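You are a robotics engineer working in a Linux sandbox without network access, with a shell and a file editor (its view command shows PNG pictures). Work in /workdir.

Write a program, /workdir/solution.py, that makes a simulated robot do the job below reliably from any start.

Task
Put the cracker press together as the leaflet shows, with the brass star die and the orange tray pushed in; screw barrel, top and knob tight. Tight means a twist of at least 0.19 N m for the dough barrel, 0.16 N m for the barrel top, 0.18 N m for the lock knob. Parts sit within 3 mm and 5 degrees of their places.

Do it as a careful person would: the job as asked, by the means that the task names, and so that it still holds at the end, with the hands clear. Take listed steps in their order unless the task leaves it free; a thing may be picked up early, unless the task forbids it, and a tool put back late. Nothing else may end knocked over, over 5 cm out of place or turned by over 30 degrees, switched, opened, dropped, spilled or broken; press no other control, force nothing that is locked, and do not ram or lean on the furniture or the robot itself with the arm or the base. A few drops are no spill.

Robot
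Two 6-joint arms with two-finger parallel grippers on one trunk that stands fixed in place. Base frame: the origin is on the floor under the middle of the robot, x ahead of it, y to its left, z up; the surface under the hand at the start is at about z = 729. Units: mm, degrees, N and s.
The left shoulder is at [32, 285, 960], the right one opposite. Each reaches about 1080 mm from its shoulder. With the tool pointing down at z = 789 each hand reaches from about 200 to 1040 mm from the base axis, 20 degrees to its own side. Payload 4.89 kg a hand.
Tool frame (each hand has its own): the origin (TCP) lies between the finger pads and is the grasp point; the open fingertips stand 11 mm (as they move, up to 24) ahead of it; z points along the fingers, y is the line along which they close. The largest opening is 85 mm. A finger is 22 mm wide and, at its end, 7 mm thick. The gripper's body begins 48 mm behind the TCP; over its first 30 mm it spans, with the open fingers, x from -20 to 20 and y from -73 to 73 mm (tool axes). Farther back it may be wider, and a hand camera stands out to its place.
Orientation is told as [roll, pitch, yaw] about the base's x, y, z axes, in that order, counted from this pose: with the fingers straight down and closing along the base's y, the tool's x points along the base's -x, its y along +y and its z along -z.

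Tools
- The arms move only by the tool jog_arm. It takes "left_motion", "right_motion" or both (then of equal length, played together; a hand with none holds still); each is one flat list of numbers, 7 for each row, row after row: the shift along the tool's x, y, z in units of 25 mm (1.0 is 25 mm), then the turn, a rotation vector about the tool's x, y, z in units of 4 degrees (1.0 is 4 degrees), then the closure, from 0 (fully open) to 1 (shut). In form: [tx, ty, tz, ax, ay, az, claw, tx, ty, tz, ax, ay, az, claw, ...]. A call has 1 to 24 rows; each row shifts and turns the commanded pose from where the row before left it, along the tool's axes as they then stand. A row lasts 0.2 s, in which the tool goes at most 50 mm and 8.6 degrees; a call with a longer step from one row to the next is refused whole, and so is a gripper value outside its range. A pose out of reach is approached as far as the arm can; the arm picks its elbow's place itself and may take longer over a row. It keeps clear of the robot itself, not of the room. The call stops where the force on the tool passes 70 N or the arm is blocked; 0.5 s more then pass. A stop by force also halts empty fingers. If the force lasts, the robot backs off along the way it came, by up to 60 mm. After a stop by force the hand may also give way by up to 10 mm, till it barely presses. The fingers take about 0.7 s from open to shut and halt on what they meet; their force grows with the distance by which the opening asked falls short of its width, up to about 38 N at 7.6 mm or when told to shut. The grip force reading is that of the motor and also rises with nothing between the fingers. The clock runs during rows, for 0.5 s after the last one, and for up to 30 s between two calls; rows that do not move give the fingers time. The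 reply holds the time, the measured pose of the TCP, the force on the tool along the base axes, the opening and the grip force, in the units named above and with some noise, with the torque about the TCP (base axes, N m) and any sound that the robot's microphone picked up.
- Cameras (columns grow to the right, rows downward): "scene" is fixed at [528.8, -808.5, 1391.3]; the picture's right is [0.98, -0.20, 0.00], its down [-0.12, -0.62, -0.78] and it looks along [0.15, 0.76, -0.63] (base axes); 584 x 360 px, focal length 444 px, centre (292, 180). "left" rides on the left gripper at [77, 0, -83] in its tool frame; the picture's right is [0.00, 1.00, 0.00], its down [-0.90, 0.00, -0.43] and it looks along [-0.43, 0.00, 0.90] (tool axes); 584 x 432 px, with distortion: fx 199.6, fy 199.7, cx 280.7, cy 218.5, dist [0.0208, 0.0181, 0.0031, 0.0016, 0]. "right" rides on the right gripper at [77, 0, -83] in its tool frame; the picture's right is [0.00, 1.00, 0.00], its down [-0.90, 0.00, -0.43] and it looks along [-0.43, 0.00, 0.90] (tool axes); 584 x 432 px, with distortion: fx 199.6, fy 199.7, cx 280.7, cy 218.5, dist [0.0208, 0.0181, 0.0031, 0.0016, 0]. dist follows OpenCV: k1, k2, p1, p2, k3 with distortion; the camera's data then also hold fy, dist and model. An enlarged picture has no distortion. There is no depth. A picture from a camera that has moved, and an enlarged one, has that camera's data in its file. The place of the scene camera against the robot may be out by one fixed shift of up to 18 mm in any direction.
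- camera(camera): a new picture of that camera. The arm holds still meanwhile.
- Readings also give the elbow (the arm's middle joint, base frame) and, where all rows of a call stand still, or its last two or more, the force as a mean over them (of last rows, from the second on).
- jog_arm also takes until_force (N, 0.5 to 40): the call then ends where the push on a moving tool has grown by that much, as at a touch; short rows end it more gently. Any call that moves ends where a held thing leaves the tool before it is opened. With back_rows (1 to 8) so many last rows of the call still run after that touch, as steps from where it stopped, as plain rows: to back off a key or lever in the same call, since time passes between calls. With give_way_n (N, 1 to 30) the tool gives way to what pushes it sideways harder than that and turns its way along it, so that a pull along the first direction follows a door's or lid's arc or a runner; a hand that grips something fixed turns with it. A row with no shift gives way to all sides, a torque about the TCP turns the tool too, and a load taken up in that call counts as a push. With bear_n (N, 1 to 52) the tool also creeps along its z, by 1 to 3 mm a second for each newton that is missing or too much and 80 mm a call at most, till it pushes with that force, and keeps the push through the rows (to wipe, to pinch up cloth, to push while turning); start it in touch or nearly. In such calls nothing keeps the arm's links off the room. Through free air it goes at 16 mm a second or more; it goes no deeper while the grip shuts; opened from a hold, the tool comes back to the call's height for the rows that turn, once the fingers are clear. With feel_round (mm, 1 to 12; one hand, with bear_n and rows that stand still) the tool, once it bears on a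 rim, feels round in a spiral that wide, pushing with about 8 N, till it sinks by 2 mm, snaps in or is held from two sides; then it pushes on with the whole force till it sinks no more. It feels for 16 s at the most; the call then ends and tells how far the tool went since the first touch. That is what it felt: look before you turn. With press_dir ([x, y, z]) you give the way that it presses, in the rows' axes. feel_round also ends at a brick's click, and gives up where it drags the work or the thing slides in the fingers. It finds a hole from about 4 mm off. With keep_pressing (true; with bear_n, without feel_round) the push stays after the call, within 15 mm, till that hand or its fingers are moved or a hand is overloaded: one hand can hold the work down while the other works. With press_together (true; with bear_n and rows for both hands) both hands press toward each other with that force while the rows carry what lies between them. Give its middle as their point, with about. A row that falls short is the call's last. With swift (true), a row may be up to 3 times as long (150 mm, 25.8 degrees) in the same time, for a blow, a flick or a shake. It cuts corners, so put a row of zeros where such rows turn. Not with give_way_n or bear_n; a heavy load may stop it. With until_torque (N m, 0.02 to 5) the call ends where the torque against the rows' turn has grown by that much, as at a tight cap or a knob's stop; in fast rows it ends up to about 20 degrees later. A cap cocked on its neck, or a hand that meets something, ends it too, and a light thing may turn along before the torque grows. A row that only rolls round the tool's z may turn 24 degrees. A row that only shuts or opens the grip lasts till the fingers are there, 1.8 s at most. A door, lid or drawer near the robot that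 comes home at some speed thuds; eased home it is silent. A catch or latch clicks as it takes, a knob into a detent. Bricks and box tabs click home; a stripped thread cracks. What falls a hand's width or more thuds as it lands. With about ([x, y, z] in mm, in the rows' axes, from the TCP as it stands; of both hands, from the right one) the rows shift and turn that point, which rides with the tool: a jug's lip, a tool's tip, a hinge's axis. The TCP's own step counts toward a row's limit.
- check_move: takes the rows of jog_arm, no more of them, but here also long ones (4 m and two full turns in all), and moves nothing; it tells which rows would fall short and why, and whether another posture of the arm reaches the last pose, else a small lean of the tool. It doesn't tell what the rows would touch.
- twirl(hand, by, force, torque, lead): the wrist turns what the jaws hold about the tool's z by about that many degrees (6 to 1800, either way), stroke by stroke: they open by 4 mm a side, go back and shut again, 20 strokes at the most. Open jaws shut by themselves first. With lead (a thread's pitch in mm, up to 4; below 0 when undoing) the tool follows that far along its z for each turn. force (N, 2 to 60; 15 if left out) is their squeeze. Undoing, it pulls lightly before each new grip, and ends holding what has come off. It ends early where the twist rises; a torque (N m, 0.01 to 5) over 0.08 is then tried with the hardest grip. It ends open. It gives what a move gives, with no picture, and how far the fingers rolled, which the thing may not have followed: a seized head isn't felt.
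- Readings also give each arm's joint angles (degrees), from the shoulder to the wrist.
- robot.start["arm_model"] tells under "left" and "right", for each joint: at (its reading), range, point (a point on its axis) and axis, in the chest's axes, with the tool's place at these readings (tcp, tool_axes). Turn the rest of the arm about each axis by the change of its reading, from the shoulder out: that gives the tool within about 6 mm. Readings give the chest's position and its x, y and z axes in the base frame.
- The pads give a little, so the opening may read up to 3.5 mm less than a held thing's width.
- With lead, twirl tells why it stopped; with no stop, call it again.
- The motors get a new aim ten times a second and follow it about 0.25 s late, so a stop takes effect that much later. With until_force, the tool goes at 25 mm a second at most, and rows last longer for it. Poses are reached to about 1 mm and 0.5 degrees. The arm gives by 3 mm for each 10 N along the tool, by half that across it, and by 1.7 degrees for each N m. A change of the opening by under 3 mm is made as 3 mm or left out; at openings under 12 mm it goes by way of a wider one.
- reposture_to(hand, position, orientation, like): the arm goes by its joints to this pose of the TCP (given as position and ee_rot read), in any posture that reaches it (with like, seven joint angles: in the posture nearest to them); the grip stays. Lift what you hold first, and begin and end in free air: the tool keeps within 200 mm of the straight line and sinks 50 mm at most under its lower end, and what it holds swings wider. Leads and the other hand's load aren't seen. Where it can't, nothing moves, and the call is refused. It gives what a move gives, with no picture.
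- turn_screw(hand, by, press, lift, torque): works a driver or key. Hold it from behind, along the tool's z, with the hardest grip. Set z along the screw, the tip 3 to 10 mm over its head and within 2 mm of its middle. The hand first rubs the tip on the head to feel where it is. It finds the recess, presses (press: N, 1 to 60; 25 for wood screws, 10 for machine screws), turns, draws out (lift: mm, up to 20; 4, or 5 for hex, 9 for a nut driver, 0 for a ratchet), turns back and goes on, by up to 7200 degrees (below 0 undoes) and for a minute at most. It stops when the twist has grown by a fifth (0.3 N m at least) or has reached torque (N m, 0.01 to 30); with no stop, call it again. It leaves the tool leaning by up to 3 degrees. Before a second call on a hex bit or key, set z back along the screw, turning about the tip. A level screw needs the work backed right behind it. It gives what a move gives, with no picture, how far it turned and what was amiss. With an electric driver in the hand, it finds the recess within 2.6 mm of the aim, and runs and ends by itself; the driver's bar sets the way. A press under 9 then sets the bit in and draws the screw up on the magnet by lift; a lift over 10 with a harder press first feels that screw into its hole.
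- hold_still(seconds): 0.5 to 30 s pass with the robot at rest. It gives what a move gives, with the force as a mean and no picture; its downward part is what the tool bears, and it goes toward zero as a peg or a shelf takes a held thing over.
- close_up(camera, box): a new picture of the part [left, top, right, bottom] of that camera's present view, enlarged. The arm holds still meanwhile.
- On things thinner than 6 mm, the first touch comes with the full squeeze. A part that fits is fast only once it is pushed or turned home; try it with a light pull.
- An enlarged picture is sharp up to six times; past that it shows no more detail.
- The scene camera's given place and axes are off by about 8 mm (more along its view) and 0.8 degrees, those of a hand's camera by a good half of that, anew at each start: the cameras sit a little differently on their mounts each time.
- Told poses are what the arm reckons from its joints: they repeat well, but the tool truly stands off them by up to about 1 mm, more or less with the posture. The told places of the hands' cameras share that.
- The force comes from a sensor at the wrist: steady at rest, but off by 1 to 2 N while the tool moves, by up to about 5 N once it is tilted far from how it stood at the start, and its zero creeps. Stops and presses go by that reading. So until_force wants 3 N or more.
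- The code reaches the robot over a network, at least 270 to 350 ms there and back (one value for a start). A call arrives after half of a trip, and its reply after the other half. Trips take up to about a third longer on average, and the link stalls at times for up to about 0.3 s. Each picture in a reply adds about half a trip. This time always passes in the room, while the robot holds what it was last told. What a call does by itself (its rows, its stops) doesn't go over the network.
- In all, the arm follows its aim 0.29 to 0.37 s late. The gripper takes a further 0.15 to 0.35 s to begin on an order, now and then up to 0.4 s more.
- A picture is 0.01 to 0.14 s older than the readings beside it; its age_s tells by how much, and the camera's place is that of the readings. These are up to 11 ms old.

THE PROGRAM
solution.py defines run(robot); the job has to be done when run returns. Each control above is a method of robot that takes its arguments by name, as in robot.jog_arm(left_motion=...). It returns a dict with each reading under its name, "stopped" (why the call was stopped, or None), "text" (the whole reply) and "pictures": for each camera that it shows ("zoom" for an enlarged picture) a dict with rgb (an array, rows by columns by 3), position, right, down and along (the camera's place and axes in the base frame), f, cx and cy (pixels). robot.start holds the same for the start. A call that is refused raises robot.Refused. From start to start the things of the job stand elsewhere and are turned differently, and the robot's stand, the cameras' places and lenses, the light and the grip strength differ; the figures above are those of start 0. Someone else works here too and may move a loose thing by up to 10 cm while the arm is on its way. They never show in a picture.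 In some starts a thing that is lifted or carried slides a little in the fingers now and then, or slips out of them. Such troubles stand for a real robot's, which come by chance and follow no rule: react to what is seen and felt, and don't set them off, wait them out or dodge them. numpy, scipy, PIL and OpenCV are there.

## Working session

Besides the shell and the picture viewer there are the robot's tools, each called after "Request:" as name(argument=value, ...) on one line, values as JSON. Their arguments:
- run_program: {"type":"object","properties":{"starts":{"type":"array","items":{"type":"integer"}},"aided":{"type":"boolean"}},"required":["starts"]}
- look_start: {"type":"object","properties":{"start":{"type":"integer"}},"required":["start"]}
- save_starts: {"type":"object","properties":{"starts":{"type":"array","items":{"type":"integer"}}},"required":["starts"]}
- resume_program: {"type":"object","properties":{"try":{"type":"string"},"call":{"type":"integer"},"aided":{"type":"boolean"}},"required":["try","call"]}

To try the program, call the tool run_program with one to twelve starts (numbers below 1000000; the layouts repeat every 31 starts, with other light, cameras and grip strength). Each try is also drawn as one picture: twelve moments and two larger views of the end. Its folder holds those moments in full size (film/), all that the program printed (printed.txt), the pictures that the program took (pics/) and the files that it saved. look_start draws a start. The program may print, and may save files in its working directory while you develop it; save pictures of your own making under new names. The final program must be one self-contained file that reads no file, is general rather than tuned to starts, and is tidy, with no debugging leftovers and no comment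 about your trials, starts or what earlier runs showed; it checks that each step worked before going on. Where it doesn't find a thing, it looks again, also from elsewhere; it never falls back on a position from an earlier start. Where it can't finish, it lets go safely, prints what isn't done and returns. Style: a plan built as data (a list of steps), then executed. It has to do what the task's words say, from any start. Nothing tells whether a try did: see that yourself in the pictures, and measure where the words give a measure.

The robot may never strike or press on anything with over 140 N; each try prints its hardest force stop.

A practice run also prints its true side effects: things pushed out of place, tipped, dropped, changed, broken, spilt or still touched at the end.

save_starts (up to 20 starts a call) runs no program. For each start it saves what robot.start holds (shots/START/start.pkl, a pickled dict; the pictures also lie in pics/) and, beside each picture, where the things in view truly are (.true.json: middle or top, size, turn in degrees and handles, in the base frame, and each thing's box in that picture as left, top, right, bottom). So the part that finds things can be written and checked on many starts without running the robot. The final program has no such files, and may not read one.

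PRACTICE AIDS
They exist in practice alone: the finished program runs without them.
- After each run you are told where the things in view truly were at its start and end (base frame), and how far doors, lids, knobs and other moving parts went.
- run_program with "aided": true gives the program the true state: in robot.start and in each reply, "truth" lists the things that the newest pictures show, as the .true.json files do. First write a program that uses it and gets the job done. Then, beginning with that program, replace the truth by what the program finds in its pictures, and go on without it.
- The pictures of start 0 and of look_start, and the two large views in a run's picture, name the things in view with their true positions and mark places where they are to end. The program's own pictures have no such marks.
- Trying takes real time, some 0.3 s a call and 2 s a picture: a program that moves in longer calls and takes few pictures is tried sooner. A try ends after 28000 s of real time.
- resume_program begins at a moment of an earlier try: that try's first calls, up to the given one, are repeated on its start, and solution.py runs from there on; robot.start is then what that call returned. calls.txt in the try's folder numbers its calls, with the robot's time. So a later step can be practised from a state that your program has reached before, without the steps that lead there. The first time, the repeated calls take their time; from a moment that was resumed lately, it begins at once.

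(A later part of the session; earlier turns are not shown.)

```bash
cd /workdir && ls && wc -l src/* && cat src/09_mounting.py
```

```text
dev
pics
runs
shots
solution.py
src
start0
tmp
tools
  107 src/01_head.py
  110 src/02_shapes.py
  117 src/03_things.py
  266 src/04_arm.py
  282 src/05_vision.py
  124 src/06_finding.py
  127 src/07_grips.py
  176 src/08_handling.py
  318 src/09_mounting.py
   51 src/10_plan.py
 1678 total

# ---------------------------------------------------------------- mounting

# What each part is lined up with, its way in as (y, z) in the stand's frame, and a height
# over its seat that it cannot come down to while it is caught on a rim.
Fitting = collections.namedtuple("Fitting", "base path slack")
FITTINGS = {
    "tray": Fitting("stand", [(RUNWAY, 105), (RUNWAY, 28), (RUNWAY, 12), (-19, 12)], 2.5),
    "star die": Fitting("stand", [(0, 130), (0, 104), (0, 88)], 2.1),
    "barrel": Fitting("stand", [(0, 140), (0, 113), (0, 85.4)], 2.8),
    "plunger": Fitting("barrel", [(0, 215), (0, 194), (0, 102)], 5),
    "top": Fitting("barrel", [(0, 255), (0, 242), (0, 173.8)], 3.5),
    "handle": Fitting("top", [(0, 255), (0, 242), (0, 205.5)], 4),
    "knob": Fitting("top", [(0, 255), (0, 242), (0, 227.5)], 2.8),
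}


def path_of(cell, part):
    """The poses of a part on its way in; the handle is turned like the square shank, one end toward the free arm."""
    frame = cell.stand.pose
    if part.name == "handle":
        helper = cell.nearest_arm(place(frame)).other
        handy = turn(Z, helper.bearing(place(frame)) + 10 * helper.inward)
        shank = spun_like(cell.things["plunger"].pose, handy, 90)
        frame = shift(place(frame)) @ turn(Z, heading(shank[:3, 0]))
    return [frame @ shift(0, y, z) for y, z in FITTINGS[part.name].path]


def joint_of(cell, part):
    """The middle and radius of a ball round a part and the top of what it is lined up with."""
    base = cell.things[FITTINGS[part.name].base]
    points = np.vstack([carry(part.pose, part.shape.skin), carry(base.pose, circle(40, base.shape.height - 20))])
    middle = (points.min(0) + points.max(0)) / 2
    return middle, np.linalg.norm(points - middle, axis=1).max() + 6


def anchor_views(cell, part, views):
    """Tie views to what a part is lined up with, so that the cameras' errors drop out between the two."""
    base = cell.things[FITTINGS[part.name].base]
    for view in views[1:]:
        view.doubt = 2
    pose, quality = fit(base, base.pose, views, SHIFTING, 4, 0.12)
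    if quality < 0.8 * CREDIBLE:
        raise Trouble("the stand is no longer where it was")
    cell.stand.put(shift(place(pose) - place(base.pose)) @ cell.stand.pose)
    for view in views:
        view.anchor()


def sight(arm):
    """Measure the part in a hand against the press, from both hands' cameras; tells whether it was seen."""
    views = [camera.photograph(*joint_of(arm.cell, arm.load)) for camera in (arm, arm.other)]
    anchor_views(arm.cell, arm.load, views)
    return measure_load(arm, views)


def watch(arm, point):
    """Bring the other hand's camera to where it sees past this hand's fingers, from the side."""
    bearings = arm.other.bearing(point) + arm.other.inward * np.arange(-20, 51, 10)
    awkward = np.abs(np.abs(wrap(bearings - heading(arm.pose[:3, 1]), 180)) - 40)
    bearing = bearings[np.argmin(awkward + arm.cell.chance.uniform(0, 15, len(bearings)))]
    arm.other.face(point, slant(bearing, 65), 290, room=50)


def is_at(part, goal):
    """Whether a part is where it would be if it sat at a goal; of the tray, the bridge lets less be seen."""
    error = inverse(spun_like(goal, part.pose, 1 if part.name == "star die" else SYMMETRY[part.name])) @ part.pose
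    aside = 3.5 if part.name == "tray" else 2.5
    return (length(place(error)[:2]) < aside and abs(error[2, 3]) < FITTINGS[part.name].slack
            and length(rotation_vector(error) * (1, 1, 0.4)) < 4.5)


def lower(arm, goal):
    """Lower a part onto its seat, feeling for the opening where it meets a rim; tells whether it went straight in."""
    def height():
        return arm.load.pose[2, 3] - goal[2, 3]

    pressing = {"bear_n": 6, "press_dir": (-arm.pose[2, :3]).tolist()}
    for again in range(3):
        arm.glide(shift(0, 0, -height() - 3) @ arm.aim, 9, until_force=4)
        arm.play([arm.aim] * 5, **pressing)
        if height() < FITTINGS[arm.load.name].slack:
            return not again
        arm.play([arm.aim] * 3, feel_round=3, **pressing)
    return False


def slide_in(arm, runway, goal):
    """Set the tray's nose on the stand's base, feel for the gap between the rails and push it in up to the stop."""
    arm.glide(shift(0, 0, -2) @ hand_for(arm.load, runway), 8, until_force=3)
    start, way = shift(0, 0, 1) @ arm.aim, unit(place(goal) - place(runway))
    for aside in 0, -1.2, 1.2, -2.4, 2.4, -3.6, 3.6:
        arm.glide(shift(aside * np.cross(Z, way)) @ start, 15)
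        if not arm.glide(shift(18 * way) @ arm.aim, 6, until_force=4):
            rest = (place(goal) - place(arm.load.pose)) @ way
            return (arm.glide(shift((rest - 8) * way) @ arm.aim, 25, until_force=8)
                    or arm.glide(shift(13 * way) @ arm.aim, 6, until_force=5))
    return False


def insert(move):
    """Bring the part in hand to its place on the press and leave it there."""
    arm, cell, part = move.arm, move.arm.cell, move.arm.load
    path = path_of(cell, part)
    arm.travel(path[0] @ inverse(path[-1]) @ move.goal @ inverse(part.offset))
    watch(arm, place(path[1]))
    sight(arm)
    for _ in range(3):
        arm.glide(hand_for(part, path_of(cell, part)[1]), 25, until_force=6)
        if not sight(arm) or length(place(part.offset @ move.grip)) > 7:
            raise Trouble(f"the {part.name} has slid in the fingers")
        path = path_of(cell, part)
        arm.glide(shift(0, 0, -6) @ hand_for(part, path[1]), 15)
        felt_home = (slide_in if part.name == "tray" else lower)(arm, *path[2:])
        if not (felt_home and is_at(part, path[-1])):
            sight(arm)
        if is_at(part, path_of(cell, part)[-1]):
            return let_go(arm)
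        withdraw(arm)
    raise Trouble(f"the {part.name} does not go in")


def withdraw(arm):
    """Take the part in hand back out of the press, if it is in it."""
    path = [place(pose) for pose in path_of(arm.cell, arm.load)]
    for outer, inner in reversed(list(zip(path[1:], path[2:]))):
        way, along = outer - place(arm.load.pose), unit(outer - inner)
        if 0 < way @ along < length(outer - inner) + 8 and length(np.cross(way, along)) < 15:
            arm.glide(shift(way @ along * along) @ arm.aim, 25, until_force=15)


def confirm(cell, part, goal):
    """Look at a part from two sides and note that it is on the press, if it sits at a pose in the stand's frame."""
    part.put(spun_like(cell.stand.pose @ goal, part.pose, SYMMETRY[part.name]))
    middle, radius = joint_of(cell, part)
    views = look_round(cell.nearest_arm(middle), middle, radius, 220 + radius, [(-40, 50), (40, 50)])
    anchor_views(cell, part, views)
    pose, quality = fit(part, part.pose, views, FREE, 4, 0.15)
    part.put(pose)
    if quality < 0.7 * CREDIBLE or not is_at(part, cell.stand.pose @ goal):
        raise Trouble(f"the {part.name} does not sit in its place")
    part.put(spun_like(cell.stand.pose @ goal, pose, 1), cell.stand)


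def fetch(cell, part):
    """Pick a part up in a grip that can mount it, first setting it down anew where no such grip can be had."""
    path = path_of(cell, part)
    leaves = grip_costs(cell, part, path)
    for _ in range(4):
        settle(cell, part)
        takes = resting_costs(cell, part, part.pose)
        move = best_move(cell, part, takes, leaves, path[-1])
        detour = best_stopover(cell, part, takes, leaves) if move.cost > 40 else move
        if detour.cost + 25 > move.cost:
            pick_up(move, part)
            return move
        pick_up(detour, part)
        set_down(detour)
        locate(cell, part)
    raise Trouble(f"the {part.name} cannot be brought into a fitting grip")


def mount(cell, name):
    part = cell.things[name]
    position_stand(cell)
    locate(cell, part)
    if not is_at(part, path_of(cell, part)[-1]):
        insert(fetch(cell, part))
    confirm(cell, part, inverse(cell.stand.pose) @ path_of(cell, part)[-1])


def find_shank(cell):
    """Measure how the plunger's square shank is turned."""
    plunger = cell.things["plunger"]
    position_stand(cell)
    shank = carry(plunger.pose, (0, 0, 111))
    views = look_round(cell.nearest_arm(shank), shank, 30, 200, [(-35, 60), (0, 60), (35, 60)])
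    pose, quality = best_fit(plunger, [plunger.pose @ turn(Z, a) for a in range(0, 90, 15)], views, LEVEL, 2, 0.1)
    if quality < 0.8 * CREDIBLE:
        raise Trouble("the plunger's shank is not to be seen")
    plunger.put(spun_like(plunger.pose, pose, 1), cell.stand)


# ---------------------------------------------------------------- screwing

# For each screwed part: the twist that counts as tight and the one to aim for, the degrees that it turns for each
# N m as it draws up, its height then, and the height of the fingertips that turn it.
Thread = collections.namedtuple("Thread", "tight aim give height tips")
THREADS = {
    "barrel": Thread(0.19, 0.29, 100, 81.4, 146),
    "top": Thread(0.16, 0.4, 100, 169.4, 172),
    "knob": Thread(0.18, 0.33, 600, 221, 225.5),
}


class Wrench:
    """A hand that stands on the press's axis and turns one of its parts; turns and twists count clockwise."""

    def __init__(self, cell, part):
        position_stand(cell)
        self.part, self.arm = part, cell.nearest_arm(part.middle)
        self.opening = WIDTHS[part.name] + 13
        self.arm.grip(self.opening)
        height = THREADS[part.name].tips + fingertip(WIDTHS[part.name])
        self.centre = carry(cell.stand.pose, height * Z)
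        self.arm.travel(shift(0, 0, 45) @ self.upright(70))
        views = [self.arm.photograph(part.middle, part.shape.radius + 10)]
        self.arm.spin(-180)
        views.append(self.arm.photograph(part.middle, part.shape.radius + 10))
        pose, quality = fit(part, part.pose, views, SHIFTING, 3)
        if quality < 0.8 * CREDIBLE:
            raise Trouble(f"the {part.name} is no longer where it was")
        self.centre[:2] = carry(pose, part.shape.middle)[:2]
        reach_for(self.arm, self.upright(-110))
        self.zero = 0

    def upright(self, roll):
        pose = pointing_down(self.centre)
        return pose @ turn(Z, roll - self.arm.roll(pose))

    def leeway(self):
        return 160 - self.arm.roll(self.arm.aim)

    def regrip(self, roll=-160):
        arm = self.arm
        arm.grip(self.opening)
        arm.spin(roll - arm.roll(arm.aim))
        arm.glide(self.upright(roll))
        self.zero += self.twist()
        arm.clasp(self.part)

    def twist(self, angle=0):
        """Turn on by an angle and feel the twist that then stands."""
        self.arm.play([self.arm.aim @ turn(Z, share * angle) for share in (0.3, 0.7, 1, 1, 1)])
        return self.arm.read("torque")[2] - self.zero

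    def run_down(self):
        """Turn the part, stroke by stroke, until it begins to resist."""
        self.regrip()
        for _ in range(16):
            stopped = self.arm.spin(self.leeway(), 15, bear_n=4, until_torque=0.1)
            if stopped and any(self.twist(5) > 0.08 for _ in range(7) if self.leeway() > 0):
                return
            if self.leeway() < 40:
                self.regrip()
        raise Trouble(f"the thread of the {self.part.name} does not take")

    def draw_up(self):
        """Tighten the part until, in a fresh grip, it at once resists with well over the twist that counts as tight."""
        thread = THREADS[self.part.name]
        for fresh in range(4):
            self.regrip()
            twists = [self.twist(2.5)]
            while len(twists) < 24 and twists[-1] < thread.aim:
                twists.append(self.twist(np.clip(thread.give / 3 * (thread.tight + 0.1 - max(twists)), 2.5, 12)))
            if fresh and max(twists) > thread.tight + 0.06:
                return
        raise Trouble(f"the {self.part.name} does not get tight")


def tighten(cell, name):
    wrench = Wrench(cell, cell.things[name])
    wrench.run_down()
    wrench.draw_up()
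    let_go(wrench.arm)
    confirm(cell, wrench.part, shift(0, 0, THREADS[name].height))


def steady_handle(arm):
    """Close a hand loosely round one end of the handle, so that the plunger cannot turn."""
    handle = arm.cell.things["handle"]
    poses = np.array([handle.pose @ turn(Z, end) @ grip for pitch in (70, 64, 58) for end in (0, 180)
                      for grip in grips_at("handle", (-42, 0, 8), -pitch, 0)[:1]])
    arm.grip(WIDTHS["handle"] + GAP)
    goal = arm.cheapest(poses, np.arange(len(poses)), 3)
    if goal is None:
        raise Trouble("the free hand cannot get at the handle")
    arm.travel(goal @ shift(0, 0, -STANDOFF))
    reach_for(arm, goal)
    arm.grip(WIDTHS["handle"] + 4)


def lock_knob(cell):
    """Tighten the knob against the other hand, with the handle in the middle of its play on the shank."""
    wrench = Wrench(cell, cell.things["knob"])
    helper = wrench.arm.other
    steady_handle(helper)
    wrench.run_down()
    wrench.regrip(-100)
    wrench.arm.spin(-45, 8)
    helper.glide(turn(Z, -9, wrench.centre) @ helper.aim, 10)
    wrench.arm.spin(120, 3, until_torque=0.14)
    wrench.draw_up()
    let_go(wrench.arm)
    let_go(helper)
    confirm(cell, wrench.part, shift(0, 0, THREADS["knob"].height))


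def align_handle(cell):
    """Turn the handle by its knob until it lies along the bridge."""
    handle = cell.things["handle"]
    for _ in range(4):
        views = look_round(cell.nearest_arm(handle.middle), handle.middle, 75, 260, [(-40, 35), (40, 35)])
        pose, quality = best_fit(handle, [handle.pose @ turn(Z, a) for a in range(-30, 31, 10)], views, LEVEL)
        if quality < CREDIBLE:
            position_stand(cell)
            continue
        handle.put(spun_like(handle.pose, pose, 0.1), cell.stand)
        askew = wrap(heading(handle.offset[:3, 0]), 180)
        if abs(askew) < 2:
            return
        wrench = Wrench(cell, cell.things["knob"])
        wrench.regrip(-60)
        wrench.arm.spin(askew, 3, until_torque=0.12)
        handle.put(handle.pose @ turn(Z, -60 - wrench.arm.roll(wrench.arm.pose)), cell.stand)
        let_go(wrench.arm)
    raise Trouble("the handle does not turn into line with the bridge")
```

```bash
cd /workdir && cat src/10_plan.py src/08_handling.py && cat tmp/x.py
```

```text
# -------------------------------------------------------------------- plan

PLAN = [
    ("survey the table", survey),
    ("slide the tray in", mount, "tray"),
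    ("lay the star die in the ring", mount, "star die"),
    ("set the barrel on the ring", mount, "barrel"),
    ("screw the barrel tight", tighten, "barrel"),
    ("put the plunger in the barrel", mount, "plunger"),
    ("set the top on the barrel", mount, "top"),
    ("screw the top tight", tighten, "top"),
    ("find how the shank is turned", find_shank),
    ("put the handle on the shank", mount, "handle"),
    ("set the knob on the stud", mount, "knob"),
    ("screw the knob tight", lock_knob),
    ("turn the handle along the bridge", align_handle),
]
ATTEMPTS = 6


def free_hands(cell):
    """Set down whatever is held, open the hands and take them away from the work."""
    for arm in sorted(cell.arms, key=lambda arm: arm.load is not None):
        with contextlib.suppress(Trouble, cell.robot.Refused):
            if arm.load:
                withdraw(arm)
                put_back(arm)
        with contextlib.suppress(Trouble, cell.robot.Refused):
            if not arm.load and arm.clearance(arm.pose[None])[0] < 25:
                let_go(arm)
            arm.park()


def carry_out(cell, title, action, *arguments):
    """Try a step until it has worked; tells whether it did."""
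    for _ in range(ATTEMPTS):
        try:
            action(cell, *arguments)
            return True
        except (Trouble, cell.robot.Refused) as trouble:
            print(f"{title}: {trouble}")
            free_hands(cell)
    return False


def run(robot):
    cell = Cell(robot)
    left = list(itertools.dropwhile(lambda step: carry_out(cell, *step), PLAN))
    free_hands(cell)
    print("Not done: " + "; ".join(step[0] for step in left) if left else "The press is assembled.")

# ---------------------------------------------------------------- handling


def reach_for(arm, goal):
    """Go straight to a gripping pose, feeling for anything in the way."""
    if arm.glide(goal, 25, until_force=5):
        if length(place(arm.pose) - place(goal)) > 5:
            raise Trouble(f"the {arm.side} hand met something on its way")
        arm.glide(arm.aim @ shift(0, 0, -3))


def take(move, thing):
    """Grip a thing that was just located, after a last look at it."""
    arm = move.arm
    if not np.isfinite(move.cost):
        raise Trouble(f"there is no way to grip the {thing.name}")
    arm.other.park()
    arm.grip(WIDTHS[thing.name] + GAP)
    arm.travel(thing.pose @ move.grip @ shift(0, 0, -STANDOFF))
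    view = arm.photograph(thing.middle, thing.shape.radius + 10)
    pose, quality = fit(thing, thing.pose, [view], SHIFTING, 3)
    if quality < 0.8 * CREDIBLE or length(place(pose) - place(thing.pose)) > 5:
        raise Trouble(f"the {thing.name} is no longer where it was")
    for earlier in thing.views:
        earlier.doubt = 2
    thing.put(fit(thing, thing.pose, [*thing.views, view], leeway_of(thing), 2.5)[0])
    settle(arm.cell, thing)
    reach_for(arm, thing.pose @ move.grip)
    arm.clasp(thing)


def pick_up(move, thing):
    take(move, thing)
    move.arm.load = thing
    thing.put(thing.pose, move.arm)
    withdraw(move.arm)
    move.arm.glide(shift(0, 0, STANDOFF) @ move.arm.aim, 30)


def let_go(arm):
    if arm.load:
        arm.unload()
    arm.grip(arm.read("width") + GAP)
    arm.glide(arm.aim @ shift(0, 0, -STANDOFF))


def measure_load(arm, views):
    """Note how a thing now sits in the fingers, if the views show it; tells whether they do."""
    thing, hand = arm.load, arm.pose
    pose, quality = fit(thing, thing.pose, views, (4, 4, 4, 4, 4, 4), 4)
    if quality < 1.35 * CREDIBLE:
        pivot = (0, 0, fingertip(arm.span) - 8)
        slid = [hand @ turn(Y, angle, pivot) @ shift(0, 0, out) @ thing.offset
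                for angle in (0, -12, 12, -25, 25) for out in (0, 7, -7)]
        pose, quality = best_fit(thing, [pose, *slid], views)
    seen = quality > CREDIBLE and abs(angle_between(pose[:3, 2], hand[:3, 1]) - 90) < 3.5
    if seen:
        thing.put(pose, arm)
    return seen


def hand_for(thing, goal):
    """The pose of the hand that brings what it holds to a goal."""
    return spun_like(goal, thing.pose, SYMMETRY[thing.name]) @ inverse(thing.offset)


def set_down(move):
    arm, thing = move.arm, move.arm.load
    arm.travel(shift(0, 0, STANDOFF) @ move.goal @ inverse(thing.offset))
    measure_load(arm, [arm.photograph(thing.middle, thing.shape.radius + 10)])
    hand = hand_for(thing, move.goal)
    if not arm.glide(shift(0, 0, 10) @ hand, 25, until_force=4):
        arm.glide(shift(0, 0, -10) @ hand, 6, until_force=3.5)
    let_go(arm)


def put_back(arm):
    """Set what a hand holds down on a board."""
    thing, grips = arm.load, GRIPS[arm.load.name]
    unlike = np.abs((thing.offset @ grips - np.eye(4)) * (1, 1, 1, 0.02)).sum((2, 3))
    takes = np.array([np.where((unlike == unlike.min()) & (each is arm), 0, np.inf) for each in arm.cell.arms])
    move = best_stopover(arm.cell, thing, takes)
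    if not np.isfinite(move.cost):
        raise Trouble(f"there is no place to set the {thing.name} down")
    set_down(move)


def put_aside(cell, thing, avoid):
    locate(cell, thing)
    settle(cell, thing)
    move = best_stopover(cell, thing, resting_costs(cell, thing, thing.pose), avoid=avoid)
    pick_up(move, thing)
    set_down(move)


# ------------------------------------------------------------------- stand

SCREWING_REACH = 860   # from an arm's base to the press's axis
RUNWAY = -134          # where the tray is set down before it is pushed in


def blockers(cell, shape, poses, margin, ignore=()):
    """The things that a shape would come too near to in any of some poses."""
    backs = np.array([inverse(pose) for pose in poses])
    return [thing for thing in cell.obstacles([cell.stand, *ignore])
            if shape.distance(carry(backs @ thing.pose, thing.shape.points[::3])).min() < margin]


def ways_to_slide(cell):
    """Ways to slide the stand within reach over the bare table, each with its cost; first of all, to leave it."""
    stand, base = cell.stand, cell.stand.shape.solids[0]
    fixed = np.vstack([carry(thing.pose, thing.shape.points) for thing in [*cell.boards, cell.things["leaflet"]]])
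    fixed = fixed[fixed[:, 2] < cell.table + 20]
    room = min(base.distance(carry(inverse(stand.pose), fixed)).min() - 1, 10)
    edge = min(fixed[:, 0].min() - 20, carry(stand.pose, base.corners)[:, 0].min())
    steps = itertools.product(range(-260, 81, 20), range(-120, 121, 15), range(-105, 106, 15))
    for cost, x, y, angle in sorted((np.hypot(x, y) / 10 + abs(angle) / 3, x, y, angle) for x, y, angle in steps):
        axis = carry(shift(x, y, 0) @ turn(Z, angle, stand.middle), place(stand.pose))
        if cell.nearest_arm(axis).distance(axis) < SCREWING_REACH - (30 if cost else 0):
            way = [shift(k * x, k * y, 0) @ turn(Z, k * angle, stand.middle) @ stand.pose for k in np.arange(1, 7) / 6]
            if (carry(way[-1], base.corners)[:, 0].min() >= edge
                    and all(base.distance(carry(inverse(pose), fixed)).min() > room for pose in reversed(way))):
                yield cost, way


def plan_slide(cell):
    """The best way to a place where the press can be put together, and the parts to clear away first."""
    stand, tray = cell.stand, cell.things["tray"]
    now, least, best = stand.pose, np.inf, None
    for cost, way in ways_to_slide(cell):
        if cost >= least:
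            break
        clutter = blockers(cell, stand.shape, way, 12, cell.boards) if cost else []
        if tray.carrier is not stand:
            clutter += blockers(cell, tray.shape, [way[-1] @ shift(0, RUNWAY, 12)], 18, [tray, *cell.boards])
            stand.put(way[-1])
            strain = grip_costs(cell, tray, path_of(cell, tray), clutter).min()
            stand.put(now)
            cost += 0 if strain < (8 if cost else 16) else np.inf
        cost += sum(12 if thing.name in FITTINGS else np.inf for thing in clutter)
        if cost < least:
            least, best = cost, (way, clutter)
    if best is None:
        raise Trouble("there is no place for the stand within reach")
    return best


def slide_stand(cell, way):
    """Take the stand by its bridge and slide it along a way as far as one grip allows, easing its weight."""
    stand = cell.stand
    takes = grip_costs(cell, stand, [stand.pose])
    moves = [best_move(cell, stand, takes, grip_costs(cell, stand, way[:k + 1]), pose) for k, pose in enumerate(way)
             if angle_between(pose[:3, 0], stand.pose[:3, 0]) < 50]
    move = min(enumerate(moves), key=lambda pair: pair[1].cost - 20 * pair[0])[1]
    take(move, stand)
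    easing = {"bear_n": 9, "press_dir": move.arm.pose[2, :3].tolist()}
    move.arm.play([move.arm.aim] * 4, **easing)
    move.arm.glide(move.goal @ inverse(stand.pose) @ move.arm.aim, 30, **easing)
    let_go(move.arm)
    stand.put(move.goal)


def position_stand(cell):
    """See to it that the stand is where the arms can work on it."""
    for _ in range(10):
        locate(cell, cell.stand)
        way, clutter = plan_slide(cell)
        if clutter:
            put_aside(cell, clutter[0], carry(way[-1], (0, RUNWAY, 0)))
        elif np.allclose(way[-1], cell.stand.pose):
            return
        else:
            slide_stand(cell, way)
    raise Trouble("the stand does not go where it should")


def T(cell,tag):
    cell.call('camera',camera='scene')
    return tag+'{'+' '.join(f"{n.split()[-1][:2]}{t['yaw']:.0f}" for n,t in D.truth.items() if t['n']==D.n and n in ('plunger','plunger handle','lock knob'))+'}'
def ramp(w,n,step,stop=9,every=99,**k):
    o=[]
    for i in range(n):
        if k: w.arm.play([w.arm.aim@turn(Z,s*step) for s in (0,0,.3,.7,1,1,1)],**k); t=w.arm.read('torque')[2]-w.zero
        else: t=w.twist(step)
        o.append(f'{t:.2f}'+(T(w.arm.cell,'') if i%every==every-1 or abs(t)>stop or i==n-1 else ''))
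        if abs(t)>stop: break
    return ' '.join(o)
def knob_exp(cell):
    w=Wrench(cell,cell.things['knob']); h=w.arm.other; steady_handle(h); L('XX',T(cell,'start'))
    w.run_down(); L('XX',T(cell,'down'),w.leeway()); w.arm.spin(-18,6); L('XX',T(cell,'back18'))
    w.arm.spin(-12,6); w.regrip(-60); L('XX',T(cell,'back12+regrip'))
    w.arm.play([w.arm.aim]*6,bear_n=11); L('XX bear',ramp(w,12,5,0.15,every=3,bear_n=11),w.arm.pose[2,3]-w.centre[2])
    w.arm.spin(-30,6); L('XX',T(cell,'back30'))
    keep=h.aim; h.play([h.aim]*8,bear_n=6,press_dir=[0,0,1],keep_pressing=True); L('XX press',place(inverse(keep)@h.pose),h.read('ft_force'),ramp(w,12,5,0.15,every=3))
    h.glide(keep)
    for k in range(3):
        w.regrip(); L('XX',T(cell,'regrip'),ramp(w,20,8 if k<2 else 3,0.33,every=7))
    L('XX undo',ramp(w,6,-4,0.1,every=2))
    let_go(w.arm); let_go(h); L('XX',T(cell,'end'))
PLAN[11]=(PLAN[11][0],knob_exp)
```

```bash
cd /workdir && cat src/01_head.py src/03_things.py src/04_arm.py
```

```text
"""Assemble the cracker press as its leaflet shows."""
import collections
import contextlib
import functools
import itertools

import cv2
import numpy as np
from scipy import ndimage
from scipy.spatial.distance import cdist
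from scipy.spatial.transform import Rotation

# ---------------------------------------------------------------- geometry
# A pose is a 4 x 4 matrix; lengths are mm and angles degrees.

X, Y, Z = np.eye(3)


def unit(v):
    v = np.asarray(v, float)
    return v / np.maximum(np.linalg.norm(v, axis=-1, keepdims=True), 1e-9)


def length(v):
    return float(np.linalg.norm(v))


def wrap(angle, period=360.0):
    return (angle + period / 2) % period - period / 2


def shift(x, y=None, z=None):
    pose = np.eye(4)
    pose[:3, 3] = x if y is None else (x, y, z)
    return pose


def turn(axis, angle, about=(0, 0, 0)):
    x, y, z = unit(axis)
    cross = np.array([[0, -z, y], [z, 0, -x], [-y, x, 0]])
    a = np.radians(angle)
    pose = np.eye(4)
    pose[:3, :3] += np.sin(a) * cross + (1 - np.cos(a)) * cross @ cross
    pose[:3, 3] = about - pose[:3, :3] @ about
    return pose


def inverse(pose):
    back = np.eye(4)
    back[:3, :3] = pose[:3, :3].T
    back[:3, 3] = -pose[:3, 3] @ pose[:3, :3]
    return back


def carry(pose, points):
    """Points moved by a pose, or by each of a stack of poses."""
    offset = pose[:3, 3] if pose.ndim == 2 else pose[:, None, :3, 3]
    return np.asarray(points, float) @ pose[..., :3, :3].swapaxes(-1, -2) + offset


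def place(pose):
    return pose[:3, 3].copy()


def rotation_vector(pose):
    return Rotation.from_matrix(pose[:3, :3]).as_rotvec(degrees=True)


def angle_between(a, b):
    return float(np.degrees(np.arccos(np.clip(unit(a) @ unit(b), -1, 1))))


def heading(v):
    return float(np.degrees(np.arctan2(v[1], v[0])))


def tilt(pose):
    return angle_between(pose[:3, 2], Z)


def swing(a, b, about=(0, 0, 0)):
    """The shortest turn that takes the direction a to the direction b."""
    axis = np.cross(a, b)
    if length(axis) < 1e-6:
        axis = np.cross(a, (0.6, 0.8, 0.01))
    return turn(axis, angle_between(a, b), about)


def nudge(step, about=(0, 0, 0)):
    """The motion of six numbers: a shift and a rotation vector."""
    return shift(step[:3]) @ turn(step[3:], length(step[3:]), about)


def pointing_down(point, yaw=0.0):
    return shift(point) @ turn(Z, yaw) @ turn(Y, 180)


def slant(bearing, lean):
    """The direction that leans from straight down toward a bearing."""
    return carry(turn(Z, bearing) @ turn(Y, -lean), -Z)


def spun_like(goal, pose, period):
    """The goal turned about its z by as many periods as bring it nearest to a pose."""
    spin = heading((inverse(goal) @ pose)[:3, 0])
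    return goal @ turn(Z, spin - wrap(spin, period))

# ------------------------------------------------------------------ things
# Each thing's frame has its origin under its axis and z up; the stand's front is its -y.

STAR = np.array([(r * np.cos(a), r * np.sin(a), 0) for r, a in zip([12.9, 5.3] * 6, np.radians(np.arange(0, 360, 30)))])
DIE = lathe((19.4, 0), (20, 0.6), (20, 12.4), (19.4, 13))
BOARD = Shape([block(100, 140, 0, 8)], spacing=8)
SHAPES = {
    "stand": Shape([block(70, 75, 2, 12, 2.6, 2.5, (0, -20)), block(66, 32, 70, 80), lathe((23.7, 80), (23.7, 91)),
                    block(43, 2.6, 12, 22, centre=(0, 41.6)),
                    *[lathe((9, 12), (9, 70), centre=(x, 0)) for x in (-56, 56)],
                    *[block(2, 54.3, 12, 16.5, centre=(x, -15.4)) for x in (-41.2, 41.2)]], spacing=4),
    "tray": Shape([Solid(38, 58.2, 7.5, [(3, 0), (1.6, 0.6), (1, 2), (0, 16.8), (0.4, 17.6), (1.2, 18)], (0, 0))],
                  [outline(35.3, 55.5, 4.8, 17.5)]),
    "top": Shape([lathe((27, 0), (27, 16)), lathe((11, 16), (11, 22))], [circle(6.4, 22)], [circle(22.5, 0)]),
    "star die": Shape([DIE], [STAR + 13 * Z], [STAR], spacing=1.5),
    "handle": Shape([block(58, 12, 0, 16, 3.1, 3)], [outline(4.6, 4.6, 0, 16)], [outline(4.6, 4.6, 0, 0)]),
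    "knob": Shape([lathe((9, 0), (9, 3)), lathe((12.9, 3), (13.75, 10), (13, 15), (8, 16.4), (1, 17))], [], [circle(3.2, 0)],
                  spacing=1.5),
    "left board": BOARD,
    "right board": BOARD,
    "leaflet": Shape([block(210, 148, -2, 0, centre=(0, 148))], spacing=10),
    "barrel": Shape([lathe((28, 0), (28, 22), (22, 26)), lathe((22, 26), (22, 100))],
                    [circle(19, 100)], [circle(24.5, 0)]),
    "plunger": Shape([lathe((18.2, 0), (18.2, 13)), lathe((6, 13), (6, 104)), block(4, 4, 104, 118),
                      lathe((3, 118), (3, 131))]),
    "ribbon die": Shape([DIE], [outline(11, 0.8, 0, 13, (0, y)) for y in (-8, 0, 8)]),
}

# Colours as the logarithms of brightness, red over green and blue over green: their means and spreads.
WOOD = (4.55, 0.23, -0.35), (0.5, 0.06, 0.08)
TINTS = {
    "table": ((4.75, -0.08, 0.02), (0.6, 0.1, 0.1)),
    "stand": ((3.85, -0.57, -0.31), (0.6, 0.18, 0.13)),
    "tray": ((4.1, 0.43, -1.3), (0.9, 0.14, 0.35)),
    "top": ((4.0, 1.2, 0.04), (0.6, 0.3, 0.15)),
    "star die": ((3.95, 0.19, -0.9), (0.55, 0.11, 0.22)),
    "handle": ((4.05, 0.39, -0.3), (0.45, 0.07, 0.08)),
    "knob": ((3.55, 0.0, 0.0), (0.35, 0.11, 0.11)),
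    "left board": WOOD,
    "right board": WOOD,
    "leaflet": ((4.95, 0.03, -0.06), (0.5, 0.06, 0.06)),
    "barrel": ((4.6, 0.0, 0.0), (0.7, 0.13, 0.16)),
    "plunger": ((4.75, 0.04, -0.06), (0.6, 0.08, 0.1)),
    "ribbon die": ((4.45, -0.04, 0.05), (0.4, 0.1, 0.13)),
}

# The tilts at which each thing may rest.
RESTS = {"stand": (0,), "tray": (0,), "top": (0, 18, 90, 160, 180), "star die": (0, 22, 90), "handle": (0, 90),
         "knob": (0, 35, 90, 145, 180), "left board": (0,), "right board": (0,), "leaflet": (60,),
         "barrel": (0, 94, 180), "plunger": (0, 28, 55, 76, 97), "ribbon die": (0, 22)}

# The turn about its axis that leaves each thing as it was; 1 for the round ones.
SYMMETRY = {"stand": 360, "tray": 180, "top": 1, "star die": 60, "handle": 180, "knob": 1, "left board": 180,
            "right board": 180, "leaflet": 360, "barrel": 1, "plunger": 1, "ribbon die": 180}


class Trouble(Exception):
    """Something went otherwise than planned; the step may be tried again."""


class Thing:
    """A thing that lies on the table, or rides with a carrier: a hand or the stand."""

    def __init__(self, name):
        self.name, self.shape, self.views = name, SHAPES[name], []
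        self.put(None)

    def put(self, pose, carrier=None):
        self.carrier, self.offset = carrier, inverse(carrier.pose) @ pose if carrier else pose

    @property
    def pose(self):
        return self.carrier.pose @ self.offset if self.carrier else self.offset

    @property
    def middle(self):
        return carry(self.pose, self.shape.middle)


class Cell:
    """The robot, its latest readings and what is known of the table."""

    def __init__(self, robot):
        self.robot = robot
        self.reading = robot.start
        self.lenses = robot.start["pictures"]
        self.arms = [Arm(self, "left"), Arm(self, "right")]
        self.things = {name: Thing(name) for name in SHAPES}
        self.stand = self.things["stand"]
        self.boards = [thing for thing in self.things.values() if thing.shape is BOARD]
        self.table, self.left_wall = 730.0, 520.0
        self.chance = np.random.default_rng(0)

    def call(self, control, **arguments):
        reply = getattr(self.robot, control)(**arguments)
        if "left_position" in reply:
            self.reading = reply
        return reply

    def nearest_arm(self, point):
        return min(self.arms, key=lambda arm: arm.distance(point))

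    def obstacles(self, ignore=()):
        return [thing for thing in self.things.values() if thing.pose is not None and thing not in ignore
                and thing.carrier not in [*ignore, *self.arms]]

    def clearance(self, centres, radii, ignore=(), enough=60.0):
        """For each set of spheres, its distance to the table, the wall and the things, up to enough."""
        gaps = np.minimum(np.minimum(centres[..., 2] - self.table, self.left_wall - centres[..., 1]) - radii, enough)
        radii = np.broadcast_to(radii, gaps.shape)
        for thing in self.obstacles(ignore):
            near = ((centres - thing.middle) ** 2).sum(-1) < (thing.shape.radius + radii + enough) ** 2
            if near.any():
                distance = thing.shape.distance(carry(inverse(thing.pose), centres[near]))
                gaps[near] = np.minimum(gaps[near], distance - radii[near])
        return gaps.min(-1)

# -------------------------------------------------------------------- arms

UPPER_ARM, FOREARM, WRIST_OFFSET, WRIST_LINK, TOOL_LENGTH = 425, 392, 134, 100, 242
ROLL_LIMIT = 170
WIDEST = 85
LIMB_RADII = (58,) * 8 + (100,) * 3
CAMERA = shift(77, 0, -83) @ turn(Y, -25.5) @ turn(Z, 90)


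def fingertip(opening):
    """How far the fingertips stand ahead of the TCP."""
    return 11 + 54 * (np.sqrt(1 - ((opening / 2 - 5) / 57.15) ** 2) - 0.755)


@functools.lru_cache(maxsize=None)
def hand_spheres(opening):
    """Rows of x, y, z and radius that cover the gripper and, last, its camera, in the tool's frame."""
    pad, tip = opening / 2, fingertip(opening)
    finger = [(x, pad + y, tip - 0.5, 0.5) for x in (-10.5, 10.5) for y in (0.5, 7)]
    finger += [(x, pad + 3.8, tip - z, 3.8) for x in (-7.5, 0, 7.5) for z in (3.8, 10.5)]
    finger += [(x, pad + 6.5, tip - z, 6.5) for x in (-5, 5) for z in (19, 27, 35, 43)]
    bend = np.arcsin((pad - 5) / 57.15) - np.radians(34)
    knuckle, joint = np.array([30.6 + 32 * np.cos(bend), -83.4 - 32 * np.sin(bend)]), np.array([pad + 25, tip - 51])
    finger += [(x, *p, 10) for x in (-6, 6) for p in [*np.linspace(knuckle, joint, 4), (pad + 15, tip - 44), (44, -82)]]
    finger += [(x, *p, 9) for x in (-12, 0, 12) for p in np.linspace((pad + 9, tip - 49), (18, -66), 3)]
    body = [(0, y, -69, 21.5) for y in (-20, 0, 20)] + [(0, y, -92, 33) for y in (-12, 12)]
    body += [(0, 0, -z, 43) for z in (128, 160, 195)] + [(0, 0, -245, 52), (0, 0, -275, 50)]
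    body += [(-40, 0, -92, 25), (-40, 0, -112, 25), (55, 0, -115, 18), (83, 0, -98, 26)]
    return np.array(finger + [(x, -y, z, r) for x, y, z, r in finger] + body, float)


class Posture:
    """How an arm stands for each of some TCP places and tool directions, with its elbow up."""

    def __init__(self, arm, points, axes):
        self.wrist = points - TOOL_LENGTH * axes
        x, y, _ = (self.wrist - arm.base).T
        bearing = np.arctan2(y, x) - np.arcsin(np.clip(arm.inward * WRIST_OFFSET / np.hypot(x, y), -1, 1))
        out = np.c_[np.cos(bearing), np.sin(bearing), 0 * x]
        across = np.cross(Z, out)
        self.link = unit(np.cross(axes, across))
        self.knuckle = self.wrist - WRIST_LINK * self.link
        self.cuff = self.knuckle - arm.inward * WRIST_OFFSET * across
        span = np.linalg.norm(self.cuff - arm.base, axis=1, keepdims=True)
        along = (self.cuff - arm.base) / span
        part = np.minimum((span ** 2 + UPPER_ARM ** 2 - FOREARM ** 2) / (2 * span), UPPER_ARM)
        self.elbow = arm.base + part * along + np.sqrt(UPPER_ARM ** 2 - part ** 2) * np.cross(along, across)
        self.stretch = span[:, 0] / (UPPER_ARM + FOREARM)
        self.fine = ((0.4 < self.stretch) & (self.stretch < 0.988) & (np.abs((axes * across).sum(1)) < 0.92)
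                     & (self.link[:, 2] > -0.8) & ((self.link * out).sum(1) > 0.1))
        self.strain = (np.maximum(self.stretch - 0.9, 0) / 0.02) ** 2

    def rolls(self, poses):
        """The angle of the last joint for tool poses with these places and directions."""
        x = poses[:, :3, 0]
        return np.degrees(np.arctan2((np.cross(x, self.link) * poses[:, :3, 2]).sum(1), -(x * self.link).sum(1)))

    def spheres(self):
        """Centres of spheres that cover the wrist and the forearm, and last the room that the robot keeps round them."""
        wrist = [self.knuckle, (self.knuckle + self.wrist) / 2, (self.knuckle + self.cuff) / 2]
        forearm = [self.cuff + k * (self.elbow - self.cuff) for k in (0, 0.15, 0.3, 0.5, 0.7)]
        return np.stack(wrist + forearm + [self.wrist + k * (self.elbow - self.wrist) for k in (0.25, 0.45, 0.65)], 1)


class Arm:
    def __init__(self, cell, side):
        self.cell, self.side = cell, side
        self.inward = -1 if side == "left" else 1
        self.base = np.add(cell.reading["chest position"], (60, -420 * self.inward, 0))
        self.opening = min(self.read("width"), WIDEST)
        self.aim = self.pose
        self.mount, self.cast = np.zeros(6), np.zeros(3)
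        self.load, self.span = None, 0

    def read(self, name):
        return np.array(self.cell.reading[f"{self.side}_{name}"], float)

    @property
    def pose(self):
        pose = shift(self.read("position"))
        pose[:3, :3] = Rotation.from_euler("xyz", self.read("ee_rot"), degrees=True).as_matrix()
        return pose @ turn(Y, 180)

    @property
    def other(self):
        return next(arm for arm in self.cell.arms if arm is not self)

    def distance(self, points):
        return np.linalg.norm((points - self.base)[..., :2], axis=-1)

    def bearing(self, point):
        return heading(point - self.base)

    def posture(self, poses):
        return Posture(self, poses[:, :3, 3], poses[:, :3, 2])

    def roll(self, pose):
        return float(self.posture(pose[None]).rolls(pose[None])[0])

    def spheres(self, poses, opening=None):
        """Centres (one set for each pose) and radii of spheres that cover the hand and the forearm."""
        hand = hand_spheres(round(float(self.read("width") if opening is None else opening)))
        limb = self.posture(poses).spheres()
        return np.concatenate([carry(poses, hand[:, :3]), limb], 1), np.r_[hand[:, 3], LIMB_RADII]

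    def clearance(self, poses, opening=None, ignore=()):
        """For each pose, the room that the arm has from the table, the things on it and the other arm."""
        centres, radii = self.spheres(poses, opening)
        room = self.cell.clearance(centres, 1.1 * radii, ignore)
        if self.other in ignore:
            return room
        theirs, sizes = self.other.spheres(self.other.pose[None])
        mine, big = radii > 9.5, sizes > 9.5
        apart = cdist(centres[:, mine].reshape(-1, 3), theirs[0, big]) - sizes[big]
        return np.minimum(room, (apart.min(1).reshape(len(poses), -1) - radii[mine]).min(1))

    def cheapest(self, poses, costs, room):
        """The pose of least cost that is in reach and has that much room."""
        posture = self.posture(poses)
        usable = np.flatnonzero(posture.fine & (np.abs(posture.rolls(poses)) < ROLL_LIMIT))
        usable = usable[np.argsort((costs + posture.strain)[usable])]
        for k in range(0, len(usable), 40):
            some = poses[usable[k:k + 40]]
            free = self.clearance(some) > room
            if free.any():
                return some[free][0]
        return None

    def sweep(self, waypoints, step, angle):
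        """Poses one row apart through waypoints of place, tool direction and roll, eased at both ends."""
        w = np.array([np.r_[point, axis, roll] for point, axis, roll in waypoints])
        rows = [max(length(b[:3] - a[:3]) / step,
                    (1.3 * angle_between(a[3:6], b[3:6]) + abs(b[6] - a[6]) + 0.1 * length(b[:2] - a[:2])) / angle, 1e-3)
                for a, b in zip(w, w[1:])]
        marks = np.r_[0, np.cumsum(rows)]
        pace = np.r_[0.3, 0.65, np.ones(max(int(marks[-1]) - 1, 0)), 0.65, 0.3, 0.1]
        w = np.array([np.interp(np.cumsum(pace) / pace.sum() * marks[-1], marks, column) for column in w.T]).T
        axes, rolls = unit(w[:, 3:6]), np.radians(w[:, 6:])
        link = Posture(self, w[:, :3], axes).link
        x = -np.cos(rolls) * link - np.sin(rolls) * np.cross(axes, link)
        poses = np.tile(np.eye(4), (len(w), 1, 1))
        poses[:, :3] = np.stack([x, np.cross(axes, x), axes, w[:, :3]], 2)
        return poses

    def waypoint(self, pose, height=0.0, draw=0.0):
        """A pose as a waypoint: raised to a height, and drawn toward the shoulder as told or as the reach demands."""
        point = place(pose)
        if height or draw:
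            point[2] = max(point[2], height)
            points = point + np.arange(draw, draw + 250, 10)[:, None] * unit((self.base - point) * (1, 1, 0))
            point = points[np.argmax(Posture(self, points, np.tile(pose[:3, 2], (len(points), 1))).stretch < 0.965)]
        return point, pose[:3, 2], self.roll(pose)

    def route(self, goal):
        """The best of some ways to a pose: short, in reach and well clear of everything."""
        step, angle = (22, 6) if self.load else (36, 7.5)
        ends = self.waypoint(self.aim), self.waypoint(goal)
        heights = [max(self.aim[2, 3], goal[2, 3])] + [self.cell.table + h for h in (150, 220, 290, 360, 430)]
        ways = [[]] + [[self.waypoint(self.aim, h, a), self.waypoint(goal, h, b)]
                       for h in heights for a, b in ((0, 0), (90, 0), (0, 90), (170, 170))]
        options = sorted((self.sweep([ends[0], *way, ends[1]], step, angle) for way in ways), key=len)
        best, least = None, np.inf
        for poses in options:
            if len(poses) < least and self.posture(poses).fine[1:].all():
                room = self.clearance(poses)
                if self.load:
                    skin = carry(poses @ self.load.offset, self.load.shape.skin)
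                    room = np.minimum(room, self.cell.clearance(skin, 0))
                cost = len(poses) + ((np.maximum(50 - room, 0) / 20) ** 3).sum()
                if cost < least and room.min() > min(8, room[0] - 1, room[-1] - 1):
                    best, least = poses, cost
        if best is None:
            raise Trouble(f"the {self.side} arm finds no free way")
        return best

    def play(self, poses, **options):
        """Run the tool through poses, one a row; returns why it stopped early, if it did."""
        for k in range(0, len(poses), 24):
            rows = []
            for pose in poses[k:k + 24]:
                step, self.aim = inverse(self.aim) @ pose, pose
                rows += [*place(step) / 25, *rotation_vector(step) / 4, 1 - self.opening / WIDEST]
            reply = self.cell.call("jog_arm", **{f"{self.side}_motion": np.round(rows, 5).tolist()}, **options)
            error = inverse(self.aim) @ self.pose
            hindered = "out of reach" in reply["text"]
            if reply["stopped"] or hindered or "bear_n" in options:
                self.aim = self.pose
            else:
                self.aim = self.aim @ nudge(0.3 * np.r_[place(error), rotation_vector(error)])
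            if self.load and self.read("width") < self.span - 4:
                raise Trouble(f"the {self.unload().name} slipped out of the fingers")
            if reply["stopped"]:
                return reply["stopped"]
            if hindered and length(place(error)) > 8:
                raise Trouble(f"the {self.side} arm fell short of its aim")
        return None

    def travel(self, goal):
        """Go to a pose through free air."""
        stopped = self.play(self.route(goal))
        if stopped or length(place(self.pose) - place(goal)) > 12:
            raise Trouble(f"the {self.side} arm did not get through: {stopped or 'it fell short'}")

    def glide(self, goal, speed=60.0, **options):
        """Go straight to a pose near by, at a speed in mm a second."""
        return self.play(self.sweep([self.waypoint(self.aim), self.waypoint(goal)], 0.2 * speed, 4), **options)

    def spin(self, angle, rate=22.5, **options):
        """Roll the tool about its z, by at most rate degrees a row."""
        angles = np.linspace(0, angle, int(abs(angle) / rate) + 2)[1:]
        return self.play([self.aim @ turn(Z, a) for a in angles], **options)

    def park(self):
        rest = pointing_down((430, -400 * self.inward, 1080))
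        if length(place(rest) - place(self.pose)) > 20:
            self.travel(rest)

    def grip(self, opening):
        self.opening = min(opening, WIDEST)
        self.play([self.aim])

    def clasp(self, thing):
        """Shut the fingers on a thing with their whole force."""
        self.grip(WIDTHS[thing.name] - 9)
        self.span = self.read("width")
        if abs(self.span - WIDTHS[thing.name] + 0.5) > 3:
            raise Trouble(f"the fingers did not close squarely on the {thing.name}")

    def unload(self):
        thing, self.load = self.load, None
        thing.put(thing.pose)
        return thing

    def face(self, point, direction, distance, roll=None, room=35):
        """Bring the camera to look at a point as nearly as may be along a direction and from a distance."""
        sight = CAMERA @ turn(X, 16)
        sides = [unit(np.cross(direction, carry(turn(Z, a), X))) for a in range(10, 370, 45)]
        directions = [direction] + [carry(turn(side, lean), direction) for side in sides for lean in (12, 25, 40)]
        spins = np.array([turn(Z, a) @ inverse(sight) for a in range(0, 360, 15)])
        poses, costs = [], []
        for d, farther in itertools.product(directions, (1, 1.2, 1.5)):
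            poses.append(shift(point) @ swing(Z, d) @ shift(0, 0, -distance * farther) @ spins)
            costs += [angle_between(d, direction) + 60 * (farther - 1)] * len(spins)
        poses = np.concatenate(poses)
        rolls = self.posture(poses).rolls(poses)
        costs += 0.08 * np.abs(rolls - self.roll(self.aim)) if roll is None else 0.4 * np.abs(rolls - roll)
        goal = self.cheapest(poses, costs, room)
        if goal is None:
            raise Trouble(f"the {self.side} camera finds no place to look from")
        self.travel(goal)

    def photograph(self, point, radius):
        """An enlarged picture of a ball round a point."""
        lens = self.cell.lenses[self.side]
        ball = carry(inverse(self.pose @ CAMERA), point) + radius * np.r_[np.eye(3), -np.eye(3)]
        spots = ball[:, :2] / np.maximum(ball[:, 2:], 20) * lens["f"] + (lens["cx"], lens["cy"])
        size = np.array(lens["rgb"].shape[1::-1])
        half = size / 2 * np.clip((np.ptp(spots, axis=0) / size).max(), 1 / 6, 1)
        middle = np.clip((spots.min(0) + spots.max(0)) / 2, half, size - half)
        return self.enlarge(np.r_[middle - half, middle + half])

    def enlarge(self, box):
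        reply = self.cell.call("close_up", camera=self.side, box=[int(v) for v in box])
        return View(reply["pictures"]["zoom"], self)
```

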